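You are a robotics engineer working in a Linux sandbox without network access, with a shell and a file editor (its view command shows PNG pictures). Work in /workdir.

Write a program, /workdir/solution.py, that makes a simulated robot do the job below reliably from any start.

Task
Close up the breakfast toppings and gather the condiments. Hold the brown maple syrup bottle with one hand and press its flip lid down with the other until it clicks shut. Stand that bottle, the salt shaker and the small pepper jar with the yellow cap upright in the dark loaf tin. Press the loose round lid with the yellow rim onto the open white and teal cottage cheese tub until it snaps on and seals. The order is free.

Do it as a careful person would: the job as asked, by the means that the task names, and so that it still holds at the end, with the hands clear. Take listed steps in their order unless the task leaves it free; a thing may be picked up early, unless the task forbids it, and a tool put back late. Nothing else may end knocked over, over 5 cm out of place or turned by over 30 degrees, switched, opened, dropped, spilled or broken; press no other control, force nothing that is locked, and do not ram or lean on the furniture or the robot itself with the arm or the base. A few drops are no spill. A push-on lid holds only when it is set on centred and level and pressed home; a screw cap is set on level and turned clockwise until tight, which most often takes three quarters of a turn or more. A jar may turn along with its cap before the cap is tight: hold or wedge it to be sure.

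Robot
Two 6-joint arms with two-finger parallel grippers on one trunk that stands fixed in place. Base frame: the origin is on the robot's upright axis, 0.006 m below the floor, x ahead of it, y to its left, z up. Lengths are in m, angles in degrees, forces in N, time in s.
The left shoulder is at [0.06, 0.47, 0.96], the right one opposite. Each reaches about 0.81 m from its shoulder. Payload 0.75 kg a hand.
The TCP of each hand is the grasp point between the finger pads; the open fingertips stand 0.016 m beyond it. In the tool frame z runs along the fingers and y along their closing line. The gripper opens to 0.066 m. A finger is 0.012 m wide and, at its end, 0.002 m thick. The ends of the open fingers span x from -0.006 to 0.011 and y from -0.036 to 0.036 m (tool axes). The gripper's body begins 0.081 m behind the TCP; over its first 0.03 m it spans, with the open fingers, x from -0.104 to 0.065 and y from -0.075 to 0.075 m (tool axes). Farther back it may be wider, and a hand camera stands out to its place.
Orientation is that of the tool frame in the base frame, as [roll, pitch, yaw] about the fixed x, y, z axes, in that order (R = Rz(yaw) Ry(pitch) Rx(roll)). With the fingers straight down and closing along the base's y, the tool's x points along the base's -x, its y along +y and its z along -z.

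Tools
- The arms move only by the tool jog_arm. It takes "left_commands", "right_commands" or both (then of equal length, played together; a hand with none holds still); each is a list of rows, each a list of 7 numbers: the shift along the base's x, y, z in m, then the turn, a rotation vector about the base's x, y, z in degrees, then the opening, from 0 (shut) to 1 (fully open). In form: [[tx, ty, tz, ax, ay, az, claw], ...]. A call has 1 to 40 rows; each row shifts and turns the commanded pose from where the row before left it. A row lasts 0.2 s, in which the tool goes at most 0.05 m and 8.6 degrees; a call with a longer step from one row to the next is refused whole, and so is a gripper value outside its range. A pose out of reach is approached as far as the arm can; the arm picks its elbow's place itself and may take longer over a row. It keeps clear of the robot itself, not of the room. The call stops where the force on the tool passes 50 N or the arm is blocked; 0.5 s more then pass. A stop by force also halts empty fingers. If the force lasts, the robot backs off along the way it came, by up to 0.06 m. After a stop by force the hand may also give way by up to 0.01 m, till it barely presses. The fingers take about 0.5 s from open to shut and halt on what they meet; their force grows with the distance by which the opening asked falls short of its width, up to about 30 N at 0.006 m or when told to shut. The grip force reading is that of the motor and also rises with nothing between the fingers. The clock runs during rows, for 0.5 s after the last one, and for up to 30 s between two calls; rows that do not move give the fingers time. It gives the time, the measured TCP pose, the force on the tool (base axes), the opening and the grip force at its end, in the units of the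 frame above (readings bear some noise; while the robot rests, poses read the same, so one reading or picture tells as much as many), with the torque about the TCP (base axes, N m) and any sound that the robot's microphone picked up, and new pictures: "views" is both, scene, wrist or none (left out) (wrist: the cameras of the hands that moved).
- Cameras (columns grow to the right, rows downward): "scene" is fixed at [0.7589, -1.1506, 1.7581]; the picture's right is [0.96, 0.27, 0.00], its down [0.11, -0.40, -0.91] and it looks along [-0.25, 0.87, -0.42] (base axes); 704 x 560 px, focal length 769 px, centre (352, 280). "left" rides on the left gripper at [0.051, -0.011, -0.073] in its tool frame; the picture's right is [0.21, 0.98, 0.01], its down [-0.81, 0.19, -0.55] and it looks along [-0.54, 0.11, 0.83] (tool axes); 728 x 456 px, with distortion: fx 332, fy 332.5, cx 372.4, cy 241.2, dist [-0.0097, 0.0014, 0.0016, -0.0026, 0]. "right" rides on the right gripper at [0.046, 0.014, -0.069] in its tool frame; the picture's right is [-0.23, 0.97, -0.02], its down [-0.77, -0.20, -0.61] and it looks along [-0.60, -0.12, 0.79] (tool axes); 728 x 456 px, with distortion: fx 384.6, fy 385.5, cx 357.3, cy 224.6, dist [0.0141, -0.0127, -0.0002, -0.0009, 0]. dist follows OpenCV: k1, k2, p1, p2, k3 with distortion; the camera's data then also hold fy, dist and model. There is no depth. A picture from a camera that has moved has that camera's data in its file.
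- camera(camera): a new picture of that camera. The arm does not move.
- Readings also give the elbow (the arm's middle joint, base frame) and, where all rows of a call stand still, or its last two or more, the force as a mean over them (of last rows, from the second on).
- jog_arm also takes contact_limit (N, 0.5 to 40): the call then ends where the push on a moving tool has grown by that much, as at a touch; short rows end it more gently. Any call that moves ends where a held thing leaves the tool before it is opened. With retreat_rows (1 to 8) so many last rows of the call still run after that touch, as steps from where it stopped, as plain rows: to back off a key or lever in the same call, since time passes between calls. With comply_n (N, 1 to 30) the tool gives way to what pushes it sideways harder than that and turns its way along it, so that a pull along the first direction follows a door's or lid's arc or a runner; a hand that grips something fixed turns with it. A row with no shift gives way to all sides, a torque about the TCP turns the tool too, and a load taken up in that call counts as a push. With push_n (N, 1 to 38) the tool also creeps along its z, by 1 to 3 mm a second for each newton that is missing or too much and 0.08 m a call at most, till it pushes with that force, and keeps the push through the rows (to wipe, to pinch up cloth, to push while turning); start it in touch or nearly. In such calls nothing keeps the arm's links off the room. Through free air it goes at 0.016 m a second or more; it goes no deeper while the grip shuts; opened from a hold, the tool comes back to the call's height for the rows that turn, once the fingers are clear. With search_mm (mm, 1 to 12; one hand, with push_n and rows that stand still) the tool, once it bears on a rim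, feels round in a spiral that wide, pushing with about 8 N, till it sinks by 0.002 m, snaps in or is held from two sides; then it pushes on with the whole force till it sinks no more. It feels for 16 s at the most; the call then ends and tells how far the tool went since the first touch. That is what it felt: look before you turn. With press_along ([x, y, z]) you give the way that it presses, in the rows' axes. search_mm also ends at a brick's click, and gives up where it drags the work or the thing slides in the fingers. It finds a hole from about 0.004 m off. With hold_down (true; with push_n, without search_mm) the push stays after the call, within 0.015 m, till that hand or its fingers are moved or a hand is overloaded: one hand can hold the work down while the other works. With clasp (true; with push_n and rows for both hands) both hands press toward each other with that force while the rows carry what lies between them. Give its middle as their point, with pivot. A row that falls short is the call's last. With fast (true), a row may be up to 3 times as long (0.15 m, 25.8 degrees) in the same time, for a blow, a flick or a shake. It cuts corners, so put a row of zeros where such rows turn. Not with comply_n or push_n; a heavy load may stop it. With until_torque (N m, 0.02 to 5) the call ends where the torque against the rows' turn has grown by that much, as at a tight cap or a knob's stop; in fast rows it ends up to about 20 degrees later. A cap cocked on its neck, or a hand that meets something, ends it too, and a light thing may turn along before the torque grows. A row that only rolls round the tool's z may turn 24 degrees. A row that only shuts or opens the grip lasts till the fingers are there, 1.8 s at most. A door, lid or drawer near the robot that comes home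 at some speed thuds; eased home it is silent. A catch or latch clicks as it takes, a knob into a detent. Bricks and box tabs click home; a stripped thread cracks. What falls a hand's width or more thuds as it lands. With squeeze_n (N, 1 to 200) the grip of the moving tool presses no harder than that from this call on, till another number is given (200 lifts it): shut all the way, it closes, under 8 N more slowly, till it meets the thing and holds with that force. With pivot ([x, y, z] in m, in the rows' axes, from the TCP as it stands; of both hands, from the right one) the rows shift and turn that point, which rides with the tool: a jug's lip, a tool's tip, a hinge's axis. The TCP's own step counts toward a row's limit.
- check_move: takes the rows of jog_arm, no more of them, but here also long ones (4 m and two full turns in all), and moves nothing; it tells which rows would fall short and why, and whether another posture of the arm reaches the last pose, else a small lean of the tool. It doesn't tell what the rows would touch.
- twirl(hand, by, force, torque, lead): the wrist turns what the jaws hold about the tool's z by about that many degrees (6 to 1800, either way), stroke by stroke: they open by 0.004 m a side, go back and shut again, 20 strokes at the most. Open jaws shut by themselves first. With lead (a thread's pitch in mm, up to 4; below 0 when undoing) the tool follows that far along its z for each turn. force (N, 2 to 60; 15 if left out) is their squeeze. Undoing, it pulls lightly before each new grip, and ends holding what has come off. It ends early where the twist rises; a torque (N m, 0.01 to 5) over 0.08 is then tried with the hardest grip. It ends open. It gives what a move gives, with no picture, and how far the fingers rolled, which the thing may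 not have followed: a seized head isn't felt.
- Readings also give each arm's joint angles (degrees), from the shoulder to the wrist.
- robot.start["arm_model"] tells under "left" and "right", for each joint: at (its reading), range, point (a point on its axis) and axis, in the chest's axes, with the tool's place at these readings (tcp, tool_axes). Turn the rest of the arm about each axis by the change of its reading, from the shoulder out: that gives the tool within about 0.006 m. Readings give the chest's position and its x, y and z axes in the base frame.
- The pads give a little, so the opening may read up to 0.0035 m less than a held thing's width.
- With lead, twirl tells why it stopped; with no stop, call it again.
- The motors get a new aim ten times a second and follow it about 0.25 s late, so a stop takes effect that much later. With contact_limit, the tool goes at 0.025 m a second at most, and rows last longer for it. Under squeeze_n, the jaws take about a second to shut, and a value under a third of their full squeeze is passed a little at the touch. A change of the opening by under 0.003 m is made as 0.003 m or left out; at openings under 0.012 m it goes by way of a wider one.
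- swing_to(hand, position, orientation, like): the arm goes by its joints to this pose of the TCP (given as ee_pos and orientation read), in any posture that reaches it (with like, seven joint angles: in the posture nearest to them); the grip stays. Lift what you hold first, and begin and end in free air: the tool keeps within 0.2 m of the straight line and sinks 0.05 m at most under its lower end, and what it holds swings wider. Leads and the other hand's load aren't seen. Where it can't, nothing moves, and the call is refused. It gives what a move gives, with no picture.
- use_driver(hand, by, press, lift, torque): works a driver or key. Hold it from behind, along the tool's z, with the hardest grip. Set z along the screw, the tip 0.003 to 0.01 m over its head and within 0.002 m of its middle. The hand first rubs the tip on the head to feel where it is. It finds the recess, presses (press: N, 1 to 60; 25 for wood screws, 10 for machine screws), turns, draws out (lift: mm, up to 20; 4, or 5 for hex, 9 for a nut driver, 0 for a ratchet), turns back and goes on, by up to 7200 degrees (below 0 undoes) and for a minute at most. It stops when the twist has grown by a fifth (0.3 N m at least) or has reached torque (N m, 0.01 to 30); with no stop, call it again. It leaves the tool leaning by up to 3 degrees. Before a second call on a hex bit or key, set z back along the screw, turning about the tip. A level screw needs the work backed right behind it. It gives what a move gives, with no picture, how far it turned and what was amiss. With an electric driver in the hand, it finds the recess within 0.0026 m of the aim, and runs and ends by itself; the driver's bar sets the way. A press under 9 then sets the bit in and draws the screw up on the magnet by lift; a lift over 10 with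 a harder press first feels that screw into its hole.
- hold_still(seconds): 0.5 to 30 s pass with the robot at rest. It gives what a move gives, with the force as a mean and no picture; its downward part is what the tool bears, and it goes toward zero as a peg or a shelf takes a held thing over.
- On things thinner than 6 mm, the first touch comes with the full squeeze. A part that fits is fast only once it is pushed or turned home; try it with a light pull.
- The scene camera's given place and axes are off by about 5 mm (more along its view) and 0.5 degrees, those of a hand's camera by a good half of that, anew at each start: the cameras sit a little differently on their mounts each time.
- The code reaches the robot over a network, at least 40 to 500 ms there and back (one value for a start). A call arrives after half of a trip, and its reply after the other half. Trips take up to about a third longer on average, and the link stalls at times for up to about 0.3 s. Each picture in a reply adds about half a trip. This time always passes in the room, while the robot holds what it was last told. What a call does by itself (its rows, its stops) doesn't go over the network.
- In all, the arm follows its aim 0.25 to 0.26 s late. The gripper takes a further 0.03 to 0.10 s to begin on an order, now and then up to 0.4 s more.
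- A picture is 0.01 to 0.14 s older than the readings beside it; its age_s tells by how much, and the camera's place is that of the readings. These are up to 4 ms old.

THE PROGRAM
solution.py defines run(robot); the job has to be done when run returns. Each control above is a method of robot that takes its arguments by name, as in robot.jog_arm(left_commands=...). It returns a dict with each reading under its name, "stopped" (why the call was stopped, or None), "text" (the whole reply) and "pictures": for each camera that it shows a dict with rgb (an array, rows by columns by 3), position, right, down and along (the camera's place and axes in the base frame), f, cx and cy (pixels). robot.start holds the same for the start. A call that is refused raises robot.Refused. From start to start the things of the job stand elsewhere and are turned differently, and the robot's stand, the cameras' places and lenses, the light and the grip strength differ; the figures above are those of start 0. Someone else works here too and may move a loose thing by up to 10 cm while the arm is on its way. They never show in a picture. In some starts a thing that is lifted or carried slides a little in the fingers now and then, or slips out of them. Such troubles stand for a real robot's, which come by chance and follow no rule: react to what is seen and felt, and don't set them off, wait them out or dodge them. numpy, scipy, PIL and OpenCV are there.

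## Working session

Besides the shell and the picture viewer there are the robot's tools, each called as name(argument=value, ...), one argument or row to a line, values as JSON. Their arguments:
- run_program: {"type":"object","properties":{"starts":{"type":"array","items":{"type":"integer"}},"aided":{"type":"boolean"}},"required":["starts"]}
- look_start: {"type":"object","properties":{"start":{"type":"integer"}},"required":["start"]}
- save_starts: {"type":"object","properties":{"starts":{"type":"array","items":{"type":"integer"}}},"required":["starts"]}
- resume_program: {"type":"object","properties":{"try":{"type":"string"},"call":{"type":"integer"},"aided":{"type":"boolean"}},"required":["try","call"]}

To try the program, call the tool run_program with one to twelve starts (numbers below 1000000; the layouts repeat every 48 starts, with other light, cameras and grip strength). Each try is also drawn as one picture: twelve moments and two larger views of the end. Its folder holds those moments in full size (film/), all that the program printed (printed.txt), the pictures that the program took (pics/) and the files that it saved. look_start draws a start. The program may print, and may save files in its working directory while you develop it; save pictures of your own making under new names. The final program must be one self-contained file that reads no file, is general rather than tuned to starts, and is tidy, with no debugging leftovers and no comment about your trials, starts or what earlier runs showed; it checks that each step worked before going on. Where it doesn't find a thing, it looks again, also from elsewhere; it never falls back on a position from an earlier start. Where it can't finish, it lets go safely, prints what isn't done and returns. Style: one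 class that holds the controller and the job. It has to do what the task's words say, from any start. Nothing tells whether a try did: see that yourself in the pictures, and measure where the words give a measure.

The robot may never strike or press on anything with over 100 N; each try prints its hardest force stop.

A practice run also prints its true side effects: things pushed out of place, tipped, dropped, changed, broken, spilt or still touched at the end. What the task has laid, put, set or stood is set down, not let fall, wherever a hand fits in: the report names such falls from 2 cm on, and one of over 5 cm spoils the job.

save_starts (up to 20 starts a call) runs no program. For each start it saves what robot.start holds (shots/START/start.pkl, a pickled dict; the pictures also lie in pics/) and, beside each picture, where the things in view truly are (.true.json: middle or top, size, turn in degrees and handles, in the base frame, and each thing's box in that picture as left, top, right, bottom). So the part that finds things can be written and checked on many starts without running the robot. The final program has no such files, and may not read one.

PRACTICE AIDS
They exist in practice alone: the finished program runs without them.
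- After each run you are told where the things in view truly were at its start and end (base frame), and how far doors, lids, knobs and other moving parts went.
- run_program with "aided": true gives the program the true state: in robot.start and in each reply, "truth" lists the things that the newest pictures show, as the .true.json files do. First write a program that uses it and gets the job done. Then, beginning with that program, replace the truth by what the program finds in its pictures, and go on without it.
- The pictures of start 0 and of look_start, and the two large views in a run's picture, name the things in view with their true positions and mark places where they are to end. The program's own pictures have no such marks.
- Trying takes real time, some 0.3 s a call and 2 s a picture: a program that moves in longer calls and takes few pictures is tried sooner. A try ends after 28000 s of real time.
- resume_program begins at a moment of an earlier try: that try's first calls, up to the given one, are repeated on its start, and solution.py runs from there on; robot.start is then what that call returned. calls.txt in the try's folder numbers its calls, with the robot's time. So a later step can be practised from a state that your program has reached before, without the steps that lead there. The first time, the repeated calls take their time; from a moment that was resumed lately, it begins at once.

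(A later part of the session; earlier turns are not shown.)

View /tmp/m6.png

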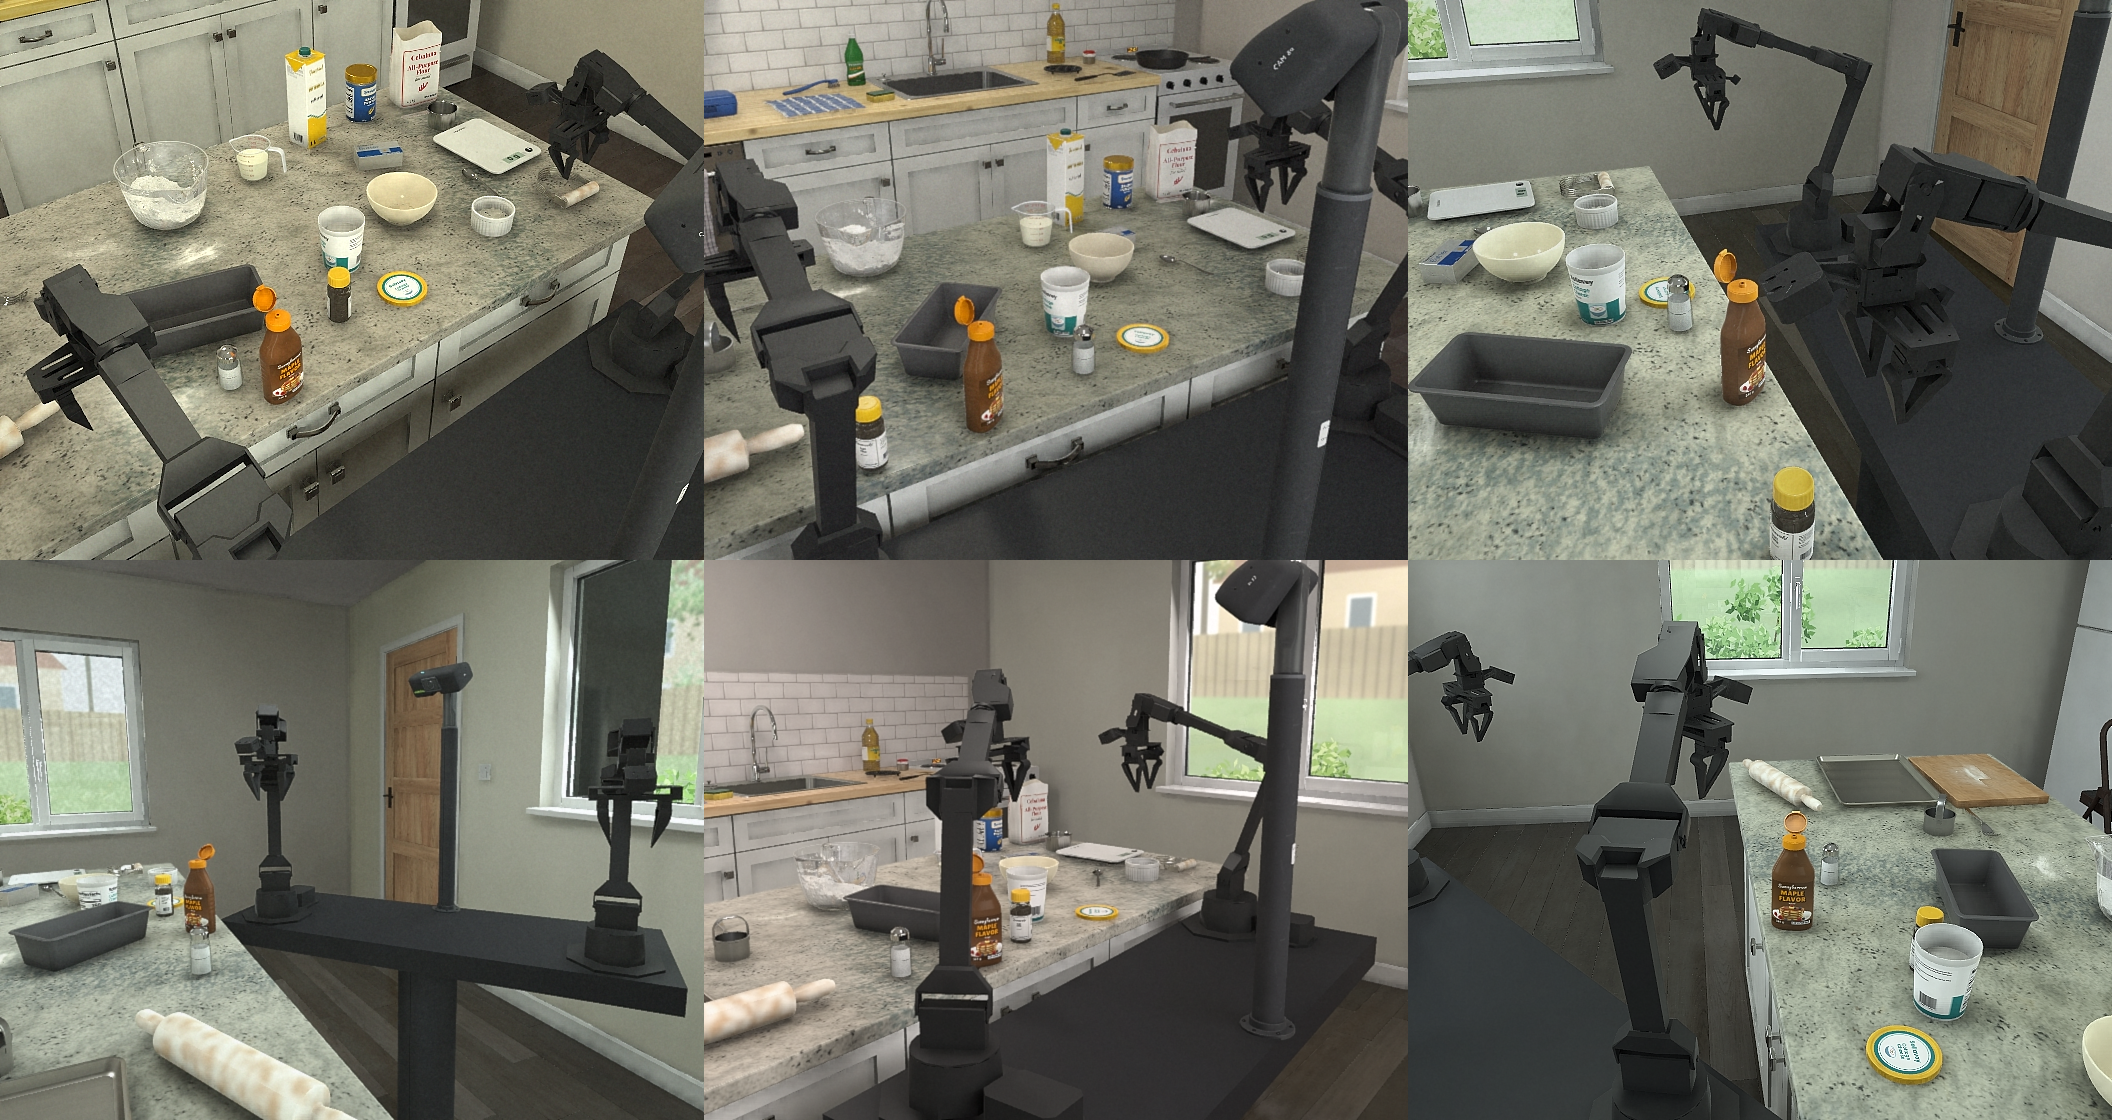

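```bash
cd /workdir/dev && cat > common.py <<'EOF'
import pickle, json, numpy as np, cv2, os
def load(s):
    st=pickle.load(open(f'/workdir/shots/{s}/start.pkl','rb'))
    tr=[]
    for c in ['left','right','scene']:
        tr+=json.load(open(f'/workdir/shots/{s}/pics/000_{c}.true.json'))['things']
    return st,tr
def named(tr):
    d={}
    for t in tr:
        n=t['name']
        if n=='lid': n='tublid' if t['size'][0]>0.07 else 'jarlid'
        if n=='loaf tin' and 'top' in t: n='tinfloor'
        d[n]=t
    return d
def starts():
    return sorted(int(x) for x in os.listdir('/workdir/shots'))
EOF
cat > plot.py <<'EOF'
from common import *
tiles=[]
for s in range(48):
    st,tr=load(s); d=named(tr)
    W,H=340,170; k=170
    im=np.full((H,W,3),255,np.uint8)
    P=lambda x,y:(int(W/2-y*k),int(H-10-x*k))
    for sg in (1,-1):
        cv2.circle(im,P(.06,.47*sg),3,(0,0,0),-1); cv2.circle(im,P(.06,.47*sg),int(.58*k),(200,200,200),1); cv2.circle(im,P(.06,.47*sg),int(.78*k),(230,230,230),1)
    col={'maple flavor bottle':(0,80,160),'loaf tin':(60,60,60),'spice jar':(0,0,255),'salt shaker':(255,0,0),'dairy tub':(160,160,0),'tublid':(0,200,230)}
    for n,t in d.items():
        if 'size' not in t or 'centre' not in t or n=='jarlid': continue
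        c=col.get(n,(200,170,200)); x,y,_=t['centre']; a=np.radians(t['yaw']); sx,sy=t['size'][:2]
        if abs(sx-sy)<0.01: cv2.circle(im,P(x,y),int(sx/2*k),c,-1)
        else:
            pts=[P(x+np.cos(a)*u*sx/2-np.sin(a)*v*sy/2,y+np.sin(a)*u*sx/2+np.cos(a)*v*sy/2) for u,v in [(1,1),(1,-1),(-1,-1),(-1,1)]]
            cv2.fillPoly(im,[np.array(pts)],c)
    f=d.get('maple flavor bottle flip lid'); b=d.get('maple flavor bottle')
    if f and b:
        c=np.array(b['centre'][:2]); v=np.array(f['pivot'][:2])-c; cv2.line(im,P(*c),P(*(c+4*v)),(0,140,255),2)
    cv2.putText(im,f"{s} z={b['foot_top_z'][0] if b else 0}",(2,12),0,0.45,(0,0,0),1)
    cv2.rectangle(im,(0,0),(W-1,H-1),(0,0,0),1)
    tiles.append(im)
im=np.vstack([np.hstack(tiles[i:i+6]) for i in range(0,48,6)])
cv2.imwrite('/tmp/lay.png',im)
for s in [0,48,96,1,49,97,2,50]:
    st,tr=load(s); d=named(tr)
    print(s,np.round(st['pictures']['scene']['position'],2),[ (d[n]['centre'],d[n]['size'],d[n]['yaw']) for n in ['maple flavor bottle','salt shaker'] if n in d], d['maple flavor bottle flip lid']['now'])
for s in starts():
    st,tr=load(s); d=named(tr)
    print(s,'cam',np.round(st['pictures']['scene']['position'],2),st['pictures']['scene']['f'],st['pictures']['left']['f'],st['pictures']['right']['f'],st['pictures']['left']['rgb'].shape[:2],st['pictures']['left']['model'], 'miss',[n for n in ['maple flavor bottle','loaf tin','spice jar','salt shaker','dairy tub','tublid'] if n not in d], d['maple flavor bottle']['size'][2],d['maple flavor bottle']['foot_top_z'][0], d['maple flavor bottle flip lid']['now'], d.get('salt shaker',{}).get('size'))
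EOF
python3 plot.py
python3 -c "
from common import *
crops=[]
for s in starts():
    st=pickle.load(open(f'/workdir/shots/{s}/start.pkl','rb'))
    for c in ['left','right','scene']:
        d=named(json.load(open(f'/workdir/shots/{s}/pics/000_{c}.true.json'))['things'])
        t=d.get('tublid')
        if t and 'box' in t:
            l,tp,r,b=t['box']; im=st['pictures'][c]['rgb']
            if l>0 and tp>0 and r<im.shape[1] and b<im.shape[0] and r-l>70:
                cx,cy=(l+r)//2,(tp+b)//2; h=int(max(r-l,b-tp)*.6)
                crops.append((r-l,cv2.resize(cv2.getRectSubPix(im,(2*h,2*h),(cx,cy)),(400,400),interpolation=cv2.INTER_CUBIC)))
crops.sort(key=lambda x:-x[0]); print([c[0] for c in crops]); crops=[c[1] for c in crops][:12]
cv2.imwrite('/tmp/lid.png',np.vstack([np.hstack(crops[i:i+4]) for i in range(0,len(crops)-3,4)])[:,:,::-1])
"
```

```text
0 [ 0.76 -1.15  1.76] [([0.45, 0.551, 1.017], [0.077, 0.049, 0.178], -43.0), ([0.307, 0.295, 0.972], [0.044, 0.044, 0.088], 141.0)] 126.0
48 [ 0.85 -1.23  1.45] [([0.45, 0.551, 1.017], [0.077, 0.049, 0.178], -43.0), ([0.307, 0.295, 0.972], [0.044, 0.044, 0.088], 141.0)] 126.0
96 [ 0.47 -1.28  1.47] [([0.45, 0.551, 1.017], [0.077, 0.049, 0.178], -43.0), ([0.307, 0.295, 0.972], [0.044, 0.044, 0.088], 141.0)] 126.0
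1 [-0.12 -0.    1.51] [([0.359, 0.012, 0.975], [0.074, 0.048, 0.172], -98.0), ([0.287, -0.074, 0.937], [0.042, 0.042, 0.096], 20.0)] 137.3
49 [-0.13 -0.01  1.5 ] [([0.359, 0.012, 0.975], [0.074, 0.048, 0.172], -98.0), ([0.287, -0.074, 0.937], [0.042, 0.042, 0.096], 20.0)] 137.3
97 [-0.61 -0.9   2.14] [([0.359, 0.012, 0.975], [0.074, 0.048, 0.172], -98.0), ([0.287, -0.074, 0.937], [0.042, 0.042, 0.096], 20.0)] 137.3
2 [-0.92  0.69  1.45] [([0.302, 0.664, 0.997], [0.077, 0.049, 0.177], -77.0), ([0.392, 0.724, 0.954], [0.048, 0.048, 0.091], 101.0)] 134.7
50 [-1.4   0.49  1.45] [([0.302, 0.664, 0.997], [0.077, 0.049, 0.177], -77.0), ([0.392, 0.724, 0.954], [0.048, 0.048, 0.091], 101.0)] 134.7
0 cam [ 0.76 -1.15  1.76] 769.3 332.0 384.6 (456, 728) radial miss [] 0.178 0.928 126.0 [0.044, 0.044, 0.088]
1 cam [-0.12 -0.    1.51] 344.8 308.1 327.7 (456, 728) radial miss ['loaf tin'] 0.172 0.889 137.3 [0.042, 0.042, 0.096]
2 cam [-0.92  0.69  1.45] 769.3 378.5 336.0 (456, 728) radial miss ['loaf tin'] 0.177 0.908 134.7 [0.048, 0.048, 0.091]
3 cam [0.04 1.61 1.48] 769.3 367.7 332.9 (456, 728) radial miss ['loaf tin'] 0.173 0.899 147.7 [0.044, 0.044, 0.094]
4 cam [ 0.52 -0.89  1.41] 751.4 322.6 347.2 (456, 728) radial miss [] 0.176 0.917 110.7 [0.047, 0.047, 0.092]
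5 cam [0.42 0.84 1.31] 676.8 349.7 333.9 (456, 728) radial miss [] 0.16 0.832 139.9 [0.044, 0.044, 0.091]
6 cam [-0.4   0.65  1.92] 769.3 388.6 397.7 (456, 728) radial miss ['loaf tin'] 0.175 0.91 115.8 [0.046, 0.046, 0.086]
7 cam [-0.67  0.61  1.64] 769.3 316.1 336.0 (456, 728) radial miss ['loaf tin'] 0.176 0.901 104.6 [0.047, 0.047, 0.092]
8 cam [0.52 0.9  1.53] 640.2 335.7 388.7 (456, 728) radial miss ['loaf tin'] 0.178 0.924 100.0 [0.045, 0.045, 0.1]
9 cam [1.37 0.38 1.3 ] 512.6 363.1 315.7 (456, 728) radial miss ['loaf tin', 'tublid'] 0.174 0.902 132.0 [0.043, 0.043, 0.092]
10 cam [-0.62  1.18  1.39] 769.3 355.2 339.4 (456, 728) radial miss [] 0.171 0.88 129.2 [0.04, 0.04, 0.092]
11 cam [-0.3  -0.98  1.55] 628.9 343.7 344.6 (456, 728) radial miss ['loaf tin', 'tublid'] 0.178 0.909 142.8 [0.042, 0.042, 0.091]
12 cam [-0.6   1.72  1.67] 769.3 336.2 360.4 (456, 728) radial miss [] 0.157 0.805 141.5 [0.037, 0.037, 0.082]
13 cam [ 0.99 -0.3   1.29] 632.4 393.6 321.5 (456, 728) radial miss [] 0.154 0.792 142.1 [0.04, 0.04, 0.083]
14 cam [ 0.03 -0.95  1.39] 769.3 299.1 362.6 (456, 728) radial miss [] 0.153 0.794 125.7 [0.036, 0.036, 0.075]
15 cam [-0.59 -0.18  1.37] 450.0 369.6 374.3 (456, 728) radial miss [] 0.177 0.923 128.4 [0.046, 0.046, 0.094]
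16 cam [-0.42 -0.87  1.38] 769.3 315.8 327.4 (456, 728) radial miss [] 0.153 0.798 132.8 [0.042, 0.042, 0.086]
17 cam [ 0.76 -0.92  1.34] 739.7 353.0 325.6 (456, 728) radial miss [] 0.173 0.899 118.8 [0.04, 0.04, 0.094]
18 cam [-0.13  0.    1.5 ] 295.0 332.3 369.9 (456, 728) radial miss [] 0.16 0.829 121.6 [0.043, 0.043, 0.08]
19 cam [0.8  0.7  1.32] 623.3 302.2 376.5 (456, 728) radial miss [] 0.162 0.835 119.7 [0.044, 0.044, 0.081]
20 cam [ 0.21 -0.78  1.3 ] 736.2 372.2 343.1 (456, 728) radial miss [] 0.158 0.828 118.2 [0.04, 0.04, 0.081]
21 cam [ 0.93 -0.78  1.44] 581.7 387.1 393.4 (456, 728) radial miss ['loaf tin'] 0.179 0.921 128.7 [0.046, 0.046, 0.102]
22 cam [ 1.21 -0.83  1.53] 769.3 345.9 322.5 (456, 728) radial miss ['tublid'] 0.157 0.803 149.7 [0.04, 0.04, 0.08]
23 cam [-0.12  0.01  1.51] 315.9 367.0 324.7 (456, 728) radial miss [] 0.156 0.798 141.6 [0.04, 0.04, 0.086]
24 cam [-0.55  0.16  1.46] 482.8 350.2 393.5 (456, 728) radial miss ['loaf tin'] 0.173 0.905 137.3 [0.044, 0.044, 0.089]
25 cam [0.77 0.68 1.19] 679.8 341.9 406.0 (456, 728) radial miss [] 0.159 0.829 108.1 [0.037, 0.037, 0.081]
26 cam [0.93 0.63 1.25] 769.3 353.8 339.9 (456, 728) radial miss [] 0.153 0.786 105.9 [0.037, 0.037, 0.081]
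27 cam [ 0.89 -0.97  1.44] 769.3 346.6 362.3 (456, 728) radial miss [] 0.155 0.8 114.3 [0.038, 0.038, 0.087]
28 cam [-0.13  0.02  1.5 ] 296.7 349.2 392.9 (456, 728) radial miss [] 0.175 0.914 100.0 [0.045, 0.045, 0.093]
29 cam [0.02 0.68 1.48] 769.3 327.0 376.5 (456, 728) radial miss [] 0.174 0.896 131.6 [0.045, 0.045, 0.097]
30 cam [ 1.45 -0.71  1.42] 569.7 369.7 393.7 (456, 728) radial miss ['loaf tin', 'tublid'] 0.175 0.898 125.1 [0.046, 0.046, 0.089]
31 cam [ 0.93 -0.76  1.29] 658.4 372.0 348.7 (456, 728) radial miss ['tublid'] 0.159 0.823 140.9 [0.038, 0.038, 0.087]
32 cam [0.36 0.81 1.23] 687.1 336.0 393.1 (456, 728) radial miss [] 0.153 0.789 128.4 [0.039, 0.039, 0.084]
33 cam [ 1.16 -1.08  1.38] 769.3 361.5 325.0 (456, 728) radial miss ['loaf tin'] 0.176 0.908 139.8 [0.043, 0.043, 0.087]
34 cam [-0.4  -0.58  1.99] 769.3 377.0 373.2 (456, 728) radial miss ['loaf tin'] 0.177 0.911 116.2 [0.044, 0.044, 0.094]
35 cam [0.61 0.68 1.31] 694.3 308.9 362.3 (456, 728) radial miss [] 0.156 0.815 144.2 [0.039, 0.039, 0.079]
36 cam [0.51 0.88 1.41] 769.3 302.3 384.6 (456, 728) radial miss [] 0.178 0.931 143.3 [0.044, 0.044, 0.089]
37 cam [ 1.06 -0.34  1.15] 701.8 329.7 369.4 (456, 728) radial miss [] 0.153 0.801 138.4 [0.038, 0.038, 0.082]
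38 cam [1.   0.52 1.36] 638.2 334.5 325.1 (456, 728) radial miss [] 0.159 0.826 137.3 [0.042, 0.042, 0.089]
39 cam [1.6  0.16 1.5 ] 566.0 378.9 352.4 (456, 728) radial miss ['loaf tin'] 0.179 0.922 104.8 [0.044, 0.044, 0.095]
40 cam [-0.52 -0.87  1.32] 769.3 356.4 327.9 (456, 728) radial miss [] 0.155 0.799 113.6 [0.04, 0.04, 0.08]
41 cam [ 0.65 -0.92  1.26] 769.3 355.0 355.1 (456, 728) radial miss [] 0.171 0.886 147.4 [0.044, 0.044, 0.095]
42 cam [-0.09  0.55  1.73] 769.3 348.1 367.0 (456, 728) radial miss ['loaf tin'] 0.171 0.896 137.2 [0.046, 0.046, 0.089]
43 cam [1.02 0.46 1.15] 646.6 346.3 346.6 (456, 728) radial miss [] 0.157 0.808 144.2 [0.041, 0.041, 0.088]
44 cam [ 0.16 -1.12  1.27] 769.3 391.2 312.2 (456, 728) radial miss [] 0.159 0.823 115.2 [0.039, 0.039, 0.079]
45 cam [0.49 0.8  1.36] 700.5 355.8 365.1 (456, 728) radial miss [] 0.157 0.804 115.8 [0.037, 0.037, 0.079]
46 cam [-0.34  0.94  1.38] 769.3 349.9 354.0 (456, 728) radial miss [] 0.157 0.819 124.9 [0.039, 0.039, 0.08]
47 cam [-0.24  0.6   1.51] 638.0 381.0 374.6 (456, 728) radial miss ['loaf tin'] 0.175 0.911 129.2 [0.041, 0.041, 0.098]
48 cam [ 0.85 -1.23  1.45] 769.3 373.2 328.7 (456, 728) radial miss [] 0.178 0.928 126.0 [0.044, 0.044, 0.088]
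49 cam [-0.13 -0.01  1.5 ] 286.5 313.1 321.1 (456, 728) radial miss ['loaf tin'] 0.172 0.889 137.3 [0.042, 0.042, 0.096]
50 cam [-1.4   0.49  1.45] 769.3 329.6 341.9 (456, 728) radial miss ['loaf tin'] 0.177 0.908 134.7 [0.048, 0.048, 0.091]
51 cam [-0.17  1.13  1.39] 769.3 397.5 349.5 (456, 728) radial miss ['loaf tin'] 0.173 0.899 147.7 [0.044, 0.044, 0.094]
96 cam [ 0.47 -1.28  1.47] 769.3 381.8 388.6 (456, 728) radial miss [] 0.178 0.928 126.0 [0.044, 0.044, 0.088]
97 cam [-0.61 -0.9   2.14] 769.3 399.5 346.9 (456, 728) radial miss ['loaf tin'] 0.172 0.889 137.3 [0.042, 0.042, 0.096]
[131, 130, 123, 116, 109, 105, 104, 103, 95, 93, 92, 91, 91, 90, 90, 90, 89, 89, 88, 88, 86, 86, 86, 84, 84, 82, 82, 81, 80, 80, 78, 76, 73, 73, 71, 71]
```

View /tmp/lay.png

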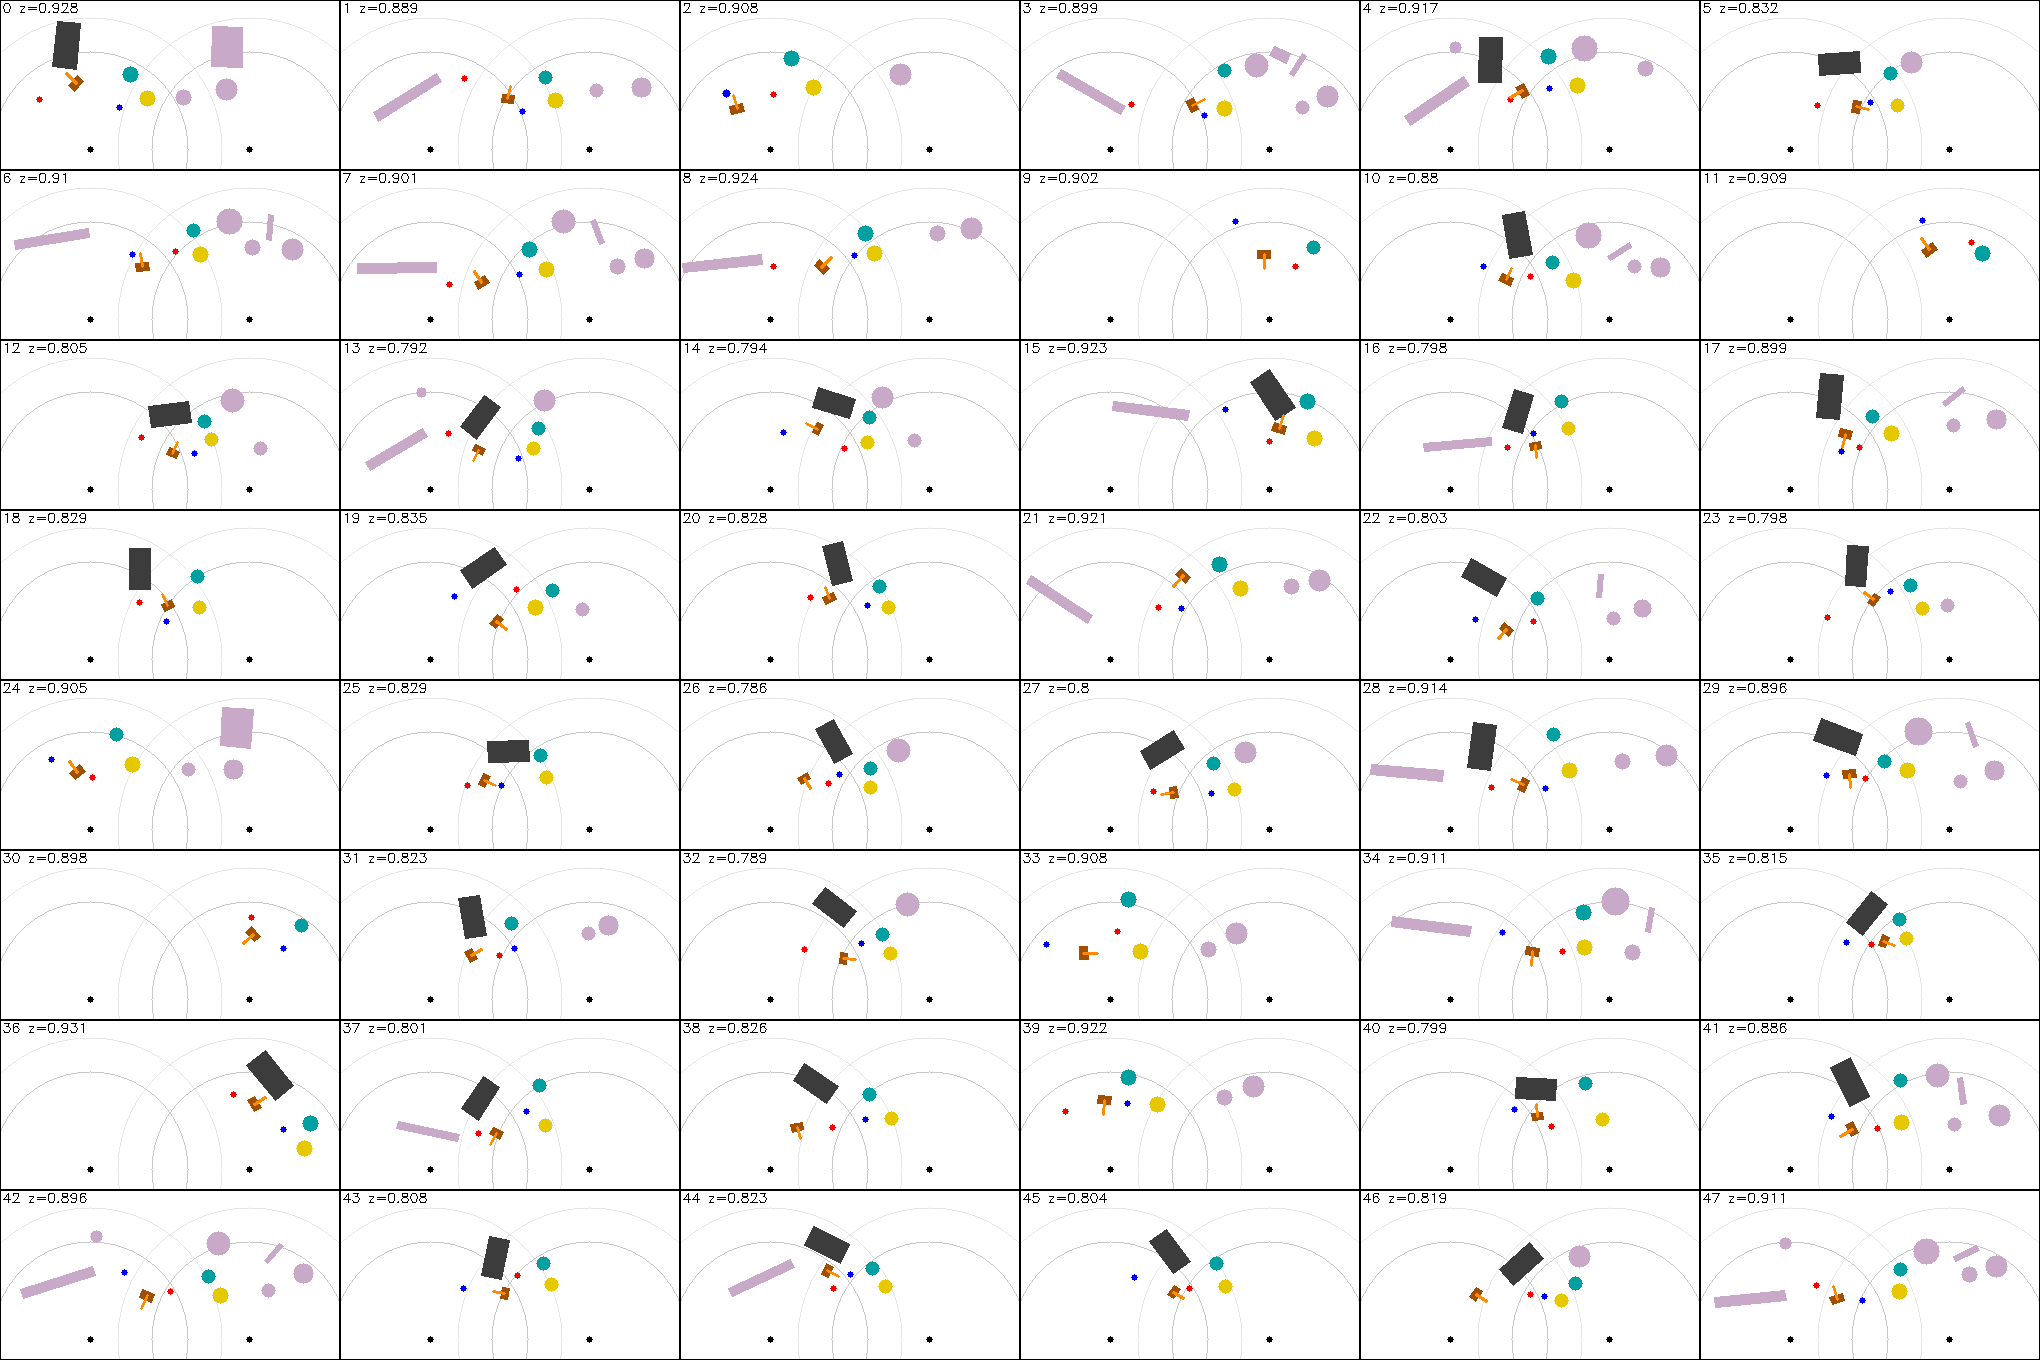

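View /tmp/lid.png

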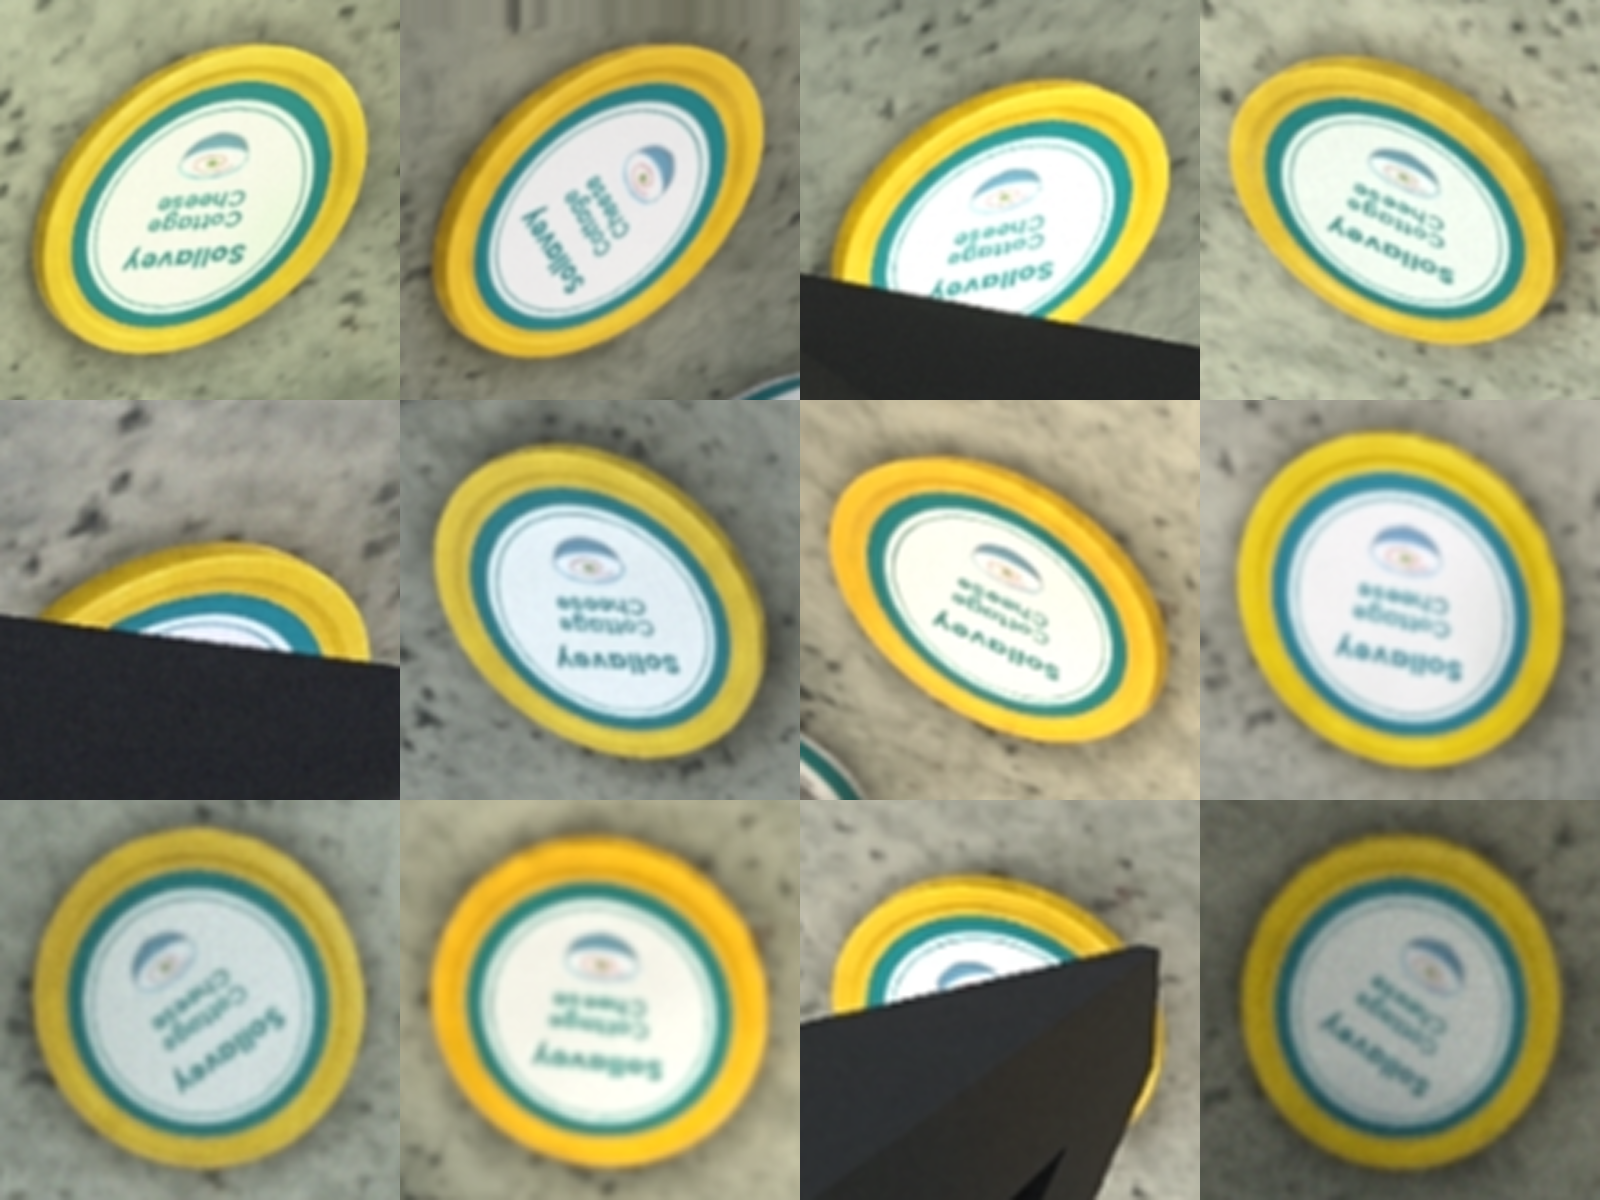

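```bash
cd /workdir && cat > dev/kin.py <<'EOF'
import numpy as np
from scipy.spatial.transform import Rotation as Rot
SH={'left':np.array([.06,.47,.96]),'right':np.array([.06,-.47,.96])}
SG={'left':-1.,'right':1.}
L1,A1,L2,L3=0.30585,np.radians(11.23),0.3,0.1997
def Rz(a): c,s=np.cos(a),np.sin(a); return np.array([[c,-s,0],[s,c,0],[0,0,1.]])
def Ry(a): c,s=np.cos(a),np.sin(a); return np.array([[c,0,s],[0,1.,0],[-s,0,c]])
def Rx(a): c,s=np.cos(a),np.sin(a); return np.array([[1.,0,0],[0,c,-s],[0,s,c]])
def qof(r,h):
    q=np.radians(np.delete(r[h+'_joint angles'],2)); q[[0,3,5]]*=SG[h]; return q
def q7(q,h):
    q=np.degrees(q).copy(); q[[0,3,5]]*=SG[h]; return [float(x) for x in np.insert(q,2,0)]
def fk(q,h):
    R0=Rz(q[0]); e=SH[h]+R0@Ry(q[1]+A1)[:,2]*L1
    R2=R0@Ry(q[1]+q[2]); w=e+R2[:,2]*L2
    R=R2@Rz(q[3])@Ry(q[4])@Rz(q[5])
    return w+R[:,2]*L3,R
def pose(r,h):
    return np.array(r[h+'_ee_pos']),Rot.from_euler('xyz',r[h+'_orientation'],degrees=True).as_matrix()
def tool(yaw,tilt,roll=0):
    "fingers down, leaning forward by tilt toward heading yaw, rolled about tool z"
    return Rz(np.radians(yaw))@Ry(np.radians(180-tilt))@Rz(np.radians(roll))
def rv(R): return Rot.from_matrix(R).as_rotvec(degrees=True)
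def named(tr):
    d={}
    for t in tr:
        n=t['name']
        if n=='lid': n='tublid' if t['size'][0]>0.07 else 'jarlid'
        if n=='loaf tin' and 'top' in t: n='tinfloor'
        d[n]=t
    return d
EOF
cat > solution.py <<'EOF'
import sys,os,pickle,time
sys.path.insert(0,'/workdir/dev')
from kin import *
np.set_printoptions(precision=4,suppress=True,linewidth=160)
def run(robot):
    print(os.getcwd(), [k for k in dir(robot) if k[0]!='_'])
    log=[robot.start]; r=robot.start
    cmd={h:pose(r,h) for h in SH}
    def go(T,g=1,views='wrist'):
        n=max(int(np.ceil(max(np.linalg.norm(p-cmd[h][0])/.04,np.linalg.norm(rv(R@cmd[h][1].T))/7,1))) for h,(p,R) in T.items())
        kw={h+'_commands':[[*((p-cmd[h][0])/n),*(rv(R@cmd[h][1].T)/n),g]]*n+[[0,0,0,0,0,0,g]]*2 for h,(p,R) in T.items()}
        t=time.time()
        r=robot.jog_arm(views=views,**kw); cmd.update(T); r['cmd']=dict(cmd); log.append(r)
        for h in T:
            p,R=pose(r,h); pf,Rf=fk(qof(r,h),h)
            print(r['time_s'],round(time.time()-t,1),h,r['stopped'],'err',(p-cmd[h][0])*1e3,rv(R@cmd[h][1].T).round(1),'fk',(pf-p)*1e3,rv(Rf@R.T).round(1),r[h+'_contact_force'],r[h+'_width'])
        return r
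    def both(x,y,z,yaw,tilt,roll=0,g=1):
        return go({'left':(np.array([x,y,z]),tool(yaw,tilt,roll)),'right':(np.array([x,-y,z]),tool(-yaw,tilt,-roll))},g)
    r=both(.3,.47,1.24,0,0,g=0); print(r['text']); print(r.keys())
    both(.3,.25,1.24,-20,0,g=0)
    both(.3,.25,1.24,-20,0,g=1)
    both(.25,.2,1.24,0,10,g=0)
    both(.45,.25,1.24,-30,10,g=0)
    both(.45,.25,1.24,-30,10,50,g=0)
    both(.45,.25,1.24,-30,10,-50,g=0)
    both(.4,.47,1.24,0,-15,g=0)
    both(.4,.47,1.24,0,20,g=0)
    both(.4,.47,1.24,0,30,170,g=0)
    both(.4,.3,1.24,-25,45,170,g=0)
    both(.3,.3,1.3,-35,60,170,g=0)
    both(.4,.3,1.24,-25,20,90,g=0)
    both(.3,.47,1.24,0,0,g=0)
    r=robot.camera(camera='scene'); log.append(r); print(r.keys())
    pickle.dump(log,open('log.pkl','wb'))
EOF
```

```text
(no output)
```

run_program(
  starts=[1],
  aided=true,
)

```text
start 1: the program ran to its end; ended at 33 s after 15 calls; force stops 0; side effects: none; picture: runs/004_start1/film.png
truly, at the start (base frame, m): maple flavor bottle middle [0.359, 0.012, 0.975], turned -98.0 degrees; maple flavor bottle flip lid middle [0.395, 0.007, 1.073], turned to 137.3 degrees (shut 0.0, open 150.0); spice jar middle [0.48, 0.266, 0.94], turned -63.0 degrees; salt shaker middle [0.287, -0.074, 0.937], turned 20.0 degrees; dairy tub middle [0.484, -0.208, 0.945], turned -16.0 degrees; flour ramekin middle [0.411, -0.506, 0.913], turned -67.0 degrees; rolling pin middle [0.37, 0.603, 0.918], turned -58.0 degrees; lid middle [0.48, 0.266, 0.986], turned -63.0 degrees; lid middle [0.35, -0.267, 0.894], turned -95.0 degrees; pastry blender middle [0.428, -0.773, 0.902], turned -91.0 degrees
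truly, at the end (base frame, m): maple flavor bottle middle [0.359, 0.012, 0.975], turned -98.0 degrees; maple flavor bottle flip lid middle [0.395, 0.007, 1.073], turned to 137.3 degrees (shut 0.0, open 150.0); loaf tin top [0.543, 0.039, 0.893], turned 158.0 degrees; spice jar middle [0.48, 0.266, 0.94], turned -63.0 degrees; salt shaker middle [0.287, -0.074, 0.937], turned 20.0 degrees; dairy tub middle [0.484, -0.208, 0.945], turned -16.0 degrees; lid middle [0.48, 0.266, 0.986], turned -63.0 degrees; lid middle [0.35, -0.267, 0.894], turned -95.0 degrees; flour ramekin middle [0.411, -0.506, 0.913], turned -67.0 degrees; rolling pin middle [0.37, 0.603, 0.918], turned -58.0 degrees
truly, parts that move: maple flavor bottle flip lid turns from 0 (shut) to 150 (open) degrees: 137.3 at the start, 137.3 to 137.3 on the way, 137.3 at the end
  0.2 -8.5] fk [-0.2119  0.1856  0.3787] [-0. -0. -0.] [-16.5, -7.7, -18.5] 0.0
11.6 3.5 left None err [-17.3  43.2  -5.9] [-1.7  0.6  7.4] fk [-0.1041  0.1096  0.3048] [-0.  -0.  -0.1] [5.8, -3.6, 9.7] 0.0
11.6 3.5 right None err [-27.  -24.6 -13.8] [ 0.9  1.7 -8.4] fk [ 0.4612 -0.1738 -0.2897] [-0.1  0.   0. ] [21.1, 12.0, 21.3] 0.0
15.7 4.3 left None err [-17.7  43.2  -8.2] [0.  0.4 7.1] fk [ 0.2928  0.0231 -0.3447] [ 0.   0.2 -0.1] [7.0, -3.3, 8.7] 0.0
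15.7 4.3 right None err [-33.2 -28.7  -4.7] [-0.1  0.7 -8.3] fk [ 0.247  -0.1687 -0.0529] [-0.   0.1  0. ] [-3.9, -3.1, -4.9] 0.0
16.6 1.8 left None err [  34.9 -161.8  -18.3] [ -0.9 -19.6  26.3] fk [-0.2091  0.3088  0.0724] [ 0.   0.1 -0. ] [20.1, -9.8, 17.9] 0.0
16.6 1.8 right None err [ 18.8 177.  -14.3] [  0.6 -19.6 -27.4] fk [ 0.0789 -0.0939  0.3026] [ 0.  -0.1  0.1] [20.6, 10.7, 20.0] 0.0
18.9 2.9 left None err [  30.5 -160.4  -15.2] [-15.6 -19.9  20.3] fk [-0.2957 -0.431   0.5787] [-0.1 -0.  -0.1] [12.4, -6.3, 11.7] 0.0
18.9 3.0 right None err [ 15.9 175.5 -12.4] [ 16.1 -19.4 -21.2] fk [ 0.2196 -0.1966 -0.2237] [-0.1  0.1  0. ] [12.6, 7.5, 12.4] 0.0
24.4 6.1 left None err [  25.2 -155.8   -6.6] [-15.9  23.8  35.7] fk [ 0.3849 -0.3536 -0.283 ] [ 0.1  0.  -0.1] [-17.3, 7.1, -18.9] 0.0
24.4 6.1 right None err [ 10.8 171.8  -5.7] [ 12.4  23.  -31.2] fk [ 0.3525 -0.1271 -0.295 ] [-0.1 -0.  -0. ] [-17.3, -10.3, -22.8] 0.0
25.9 2.4 left None err [ 25.  -87.7  -9.7] [-12.   36.4  41.1] fk [0.1349 0.4136 0.1033] [0.1 0.1 0. ] [-5.4, 4.7, -4.8] 0.0
25.9 2.4 right None err [10.2 80.5 -5.1] [  8.1  36.  -40.8] fk [ 0.3794 -0.3801 -0.4783] [-0.1 -0.  -0. ] [-6.8, -7.1, -8.0] 0.0
26.9 1.8 left None err [127.2 -93.3 -75.8] [-5.9 52.9 46.6] fk [ 0.2419 -0.0337 -0.2241] [ 0.1 -0.   0. ] [11.2, -8.1, 7.4] 0.0
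26.9 1.8 right None err [ 83.1  85.1 -55.2] [  3.7  49.7 -43.2] fk [ 0.3896 -0.0261 -0.4583] [-0.1  0.1  0. ] [16.7, 13.3, 21.5] 0.0
28.1 1.9 left None err [ 20.8 -89.4  -8. ] [  7.2   0.4 -29.4] fk [ 0.3522  0.4793 -0.0024] [ 0.  -0.1 -0.1] [-6.1, 4.0, -3.8] 0.0
28.1 1.9 right None err [-17.3  80.9  10.3] [-8.1 -0.7 30.8] fk [-0.1685  0.2277 -0.1058] [-0.   0.   0.1] [-16.5, -11.4, -22.5] 0.0
32.6 4.2 left None err [ 26.8 -90.1  -9.9] [ -2.3  -2.4 -29.7] fk [-0.1438 -0.0753  0.3003] [-0.   0.  -0.1] [13.1, -5.8, 12.3] 0.0
32.6 4.2 right None err [-11.2  82.4   8.4] [ 1.9 -2.1 31.2] fk [-0.0449 -0.0092  0.1735] [-0.   0.1  0. ] [11.1, 4.5, 13.7] 0.0
dict_keys(['stopped', 'text', 'taken', 'truth', 'pictures'])
```

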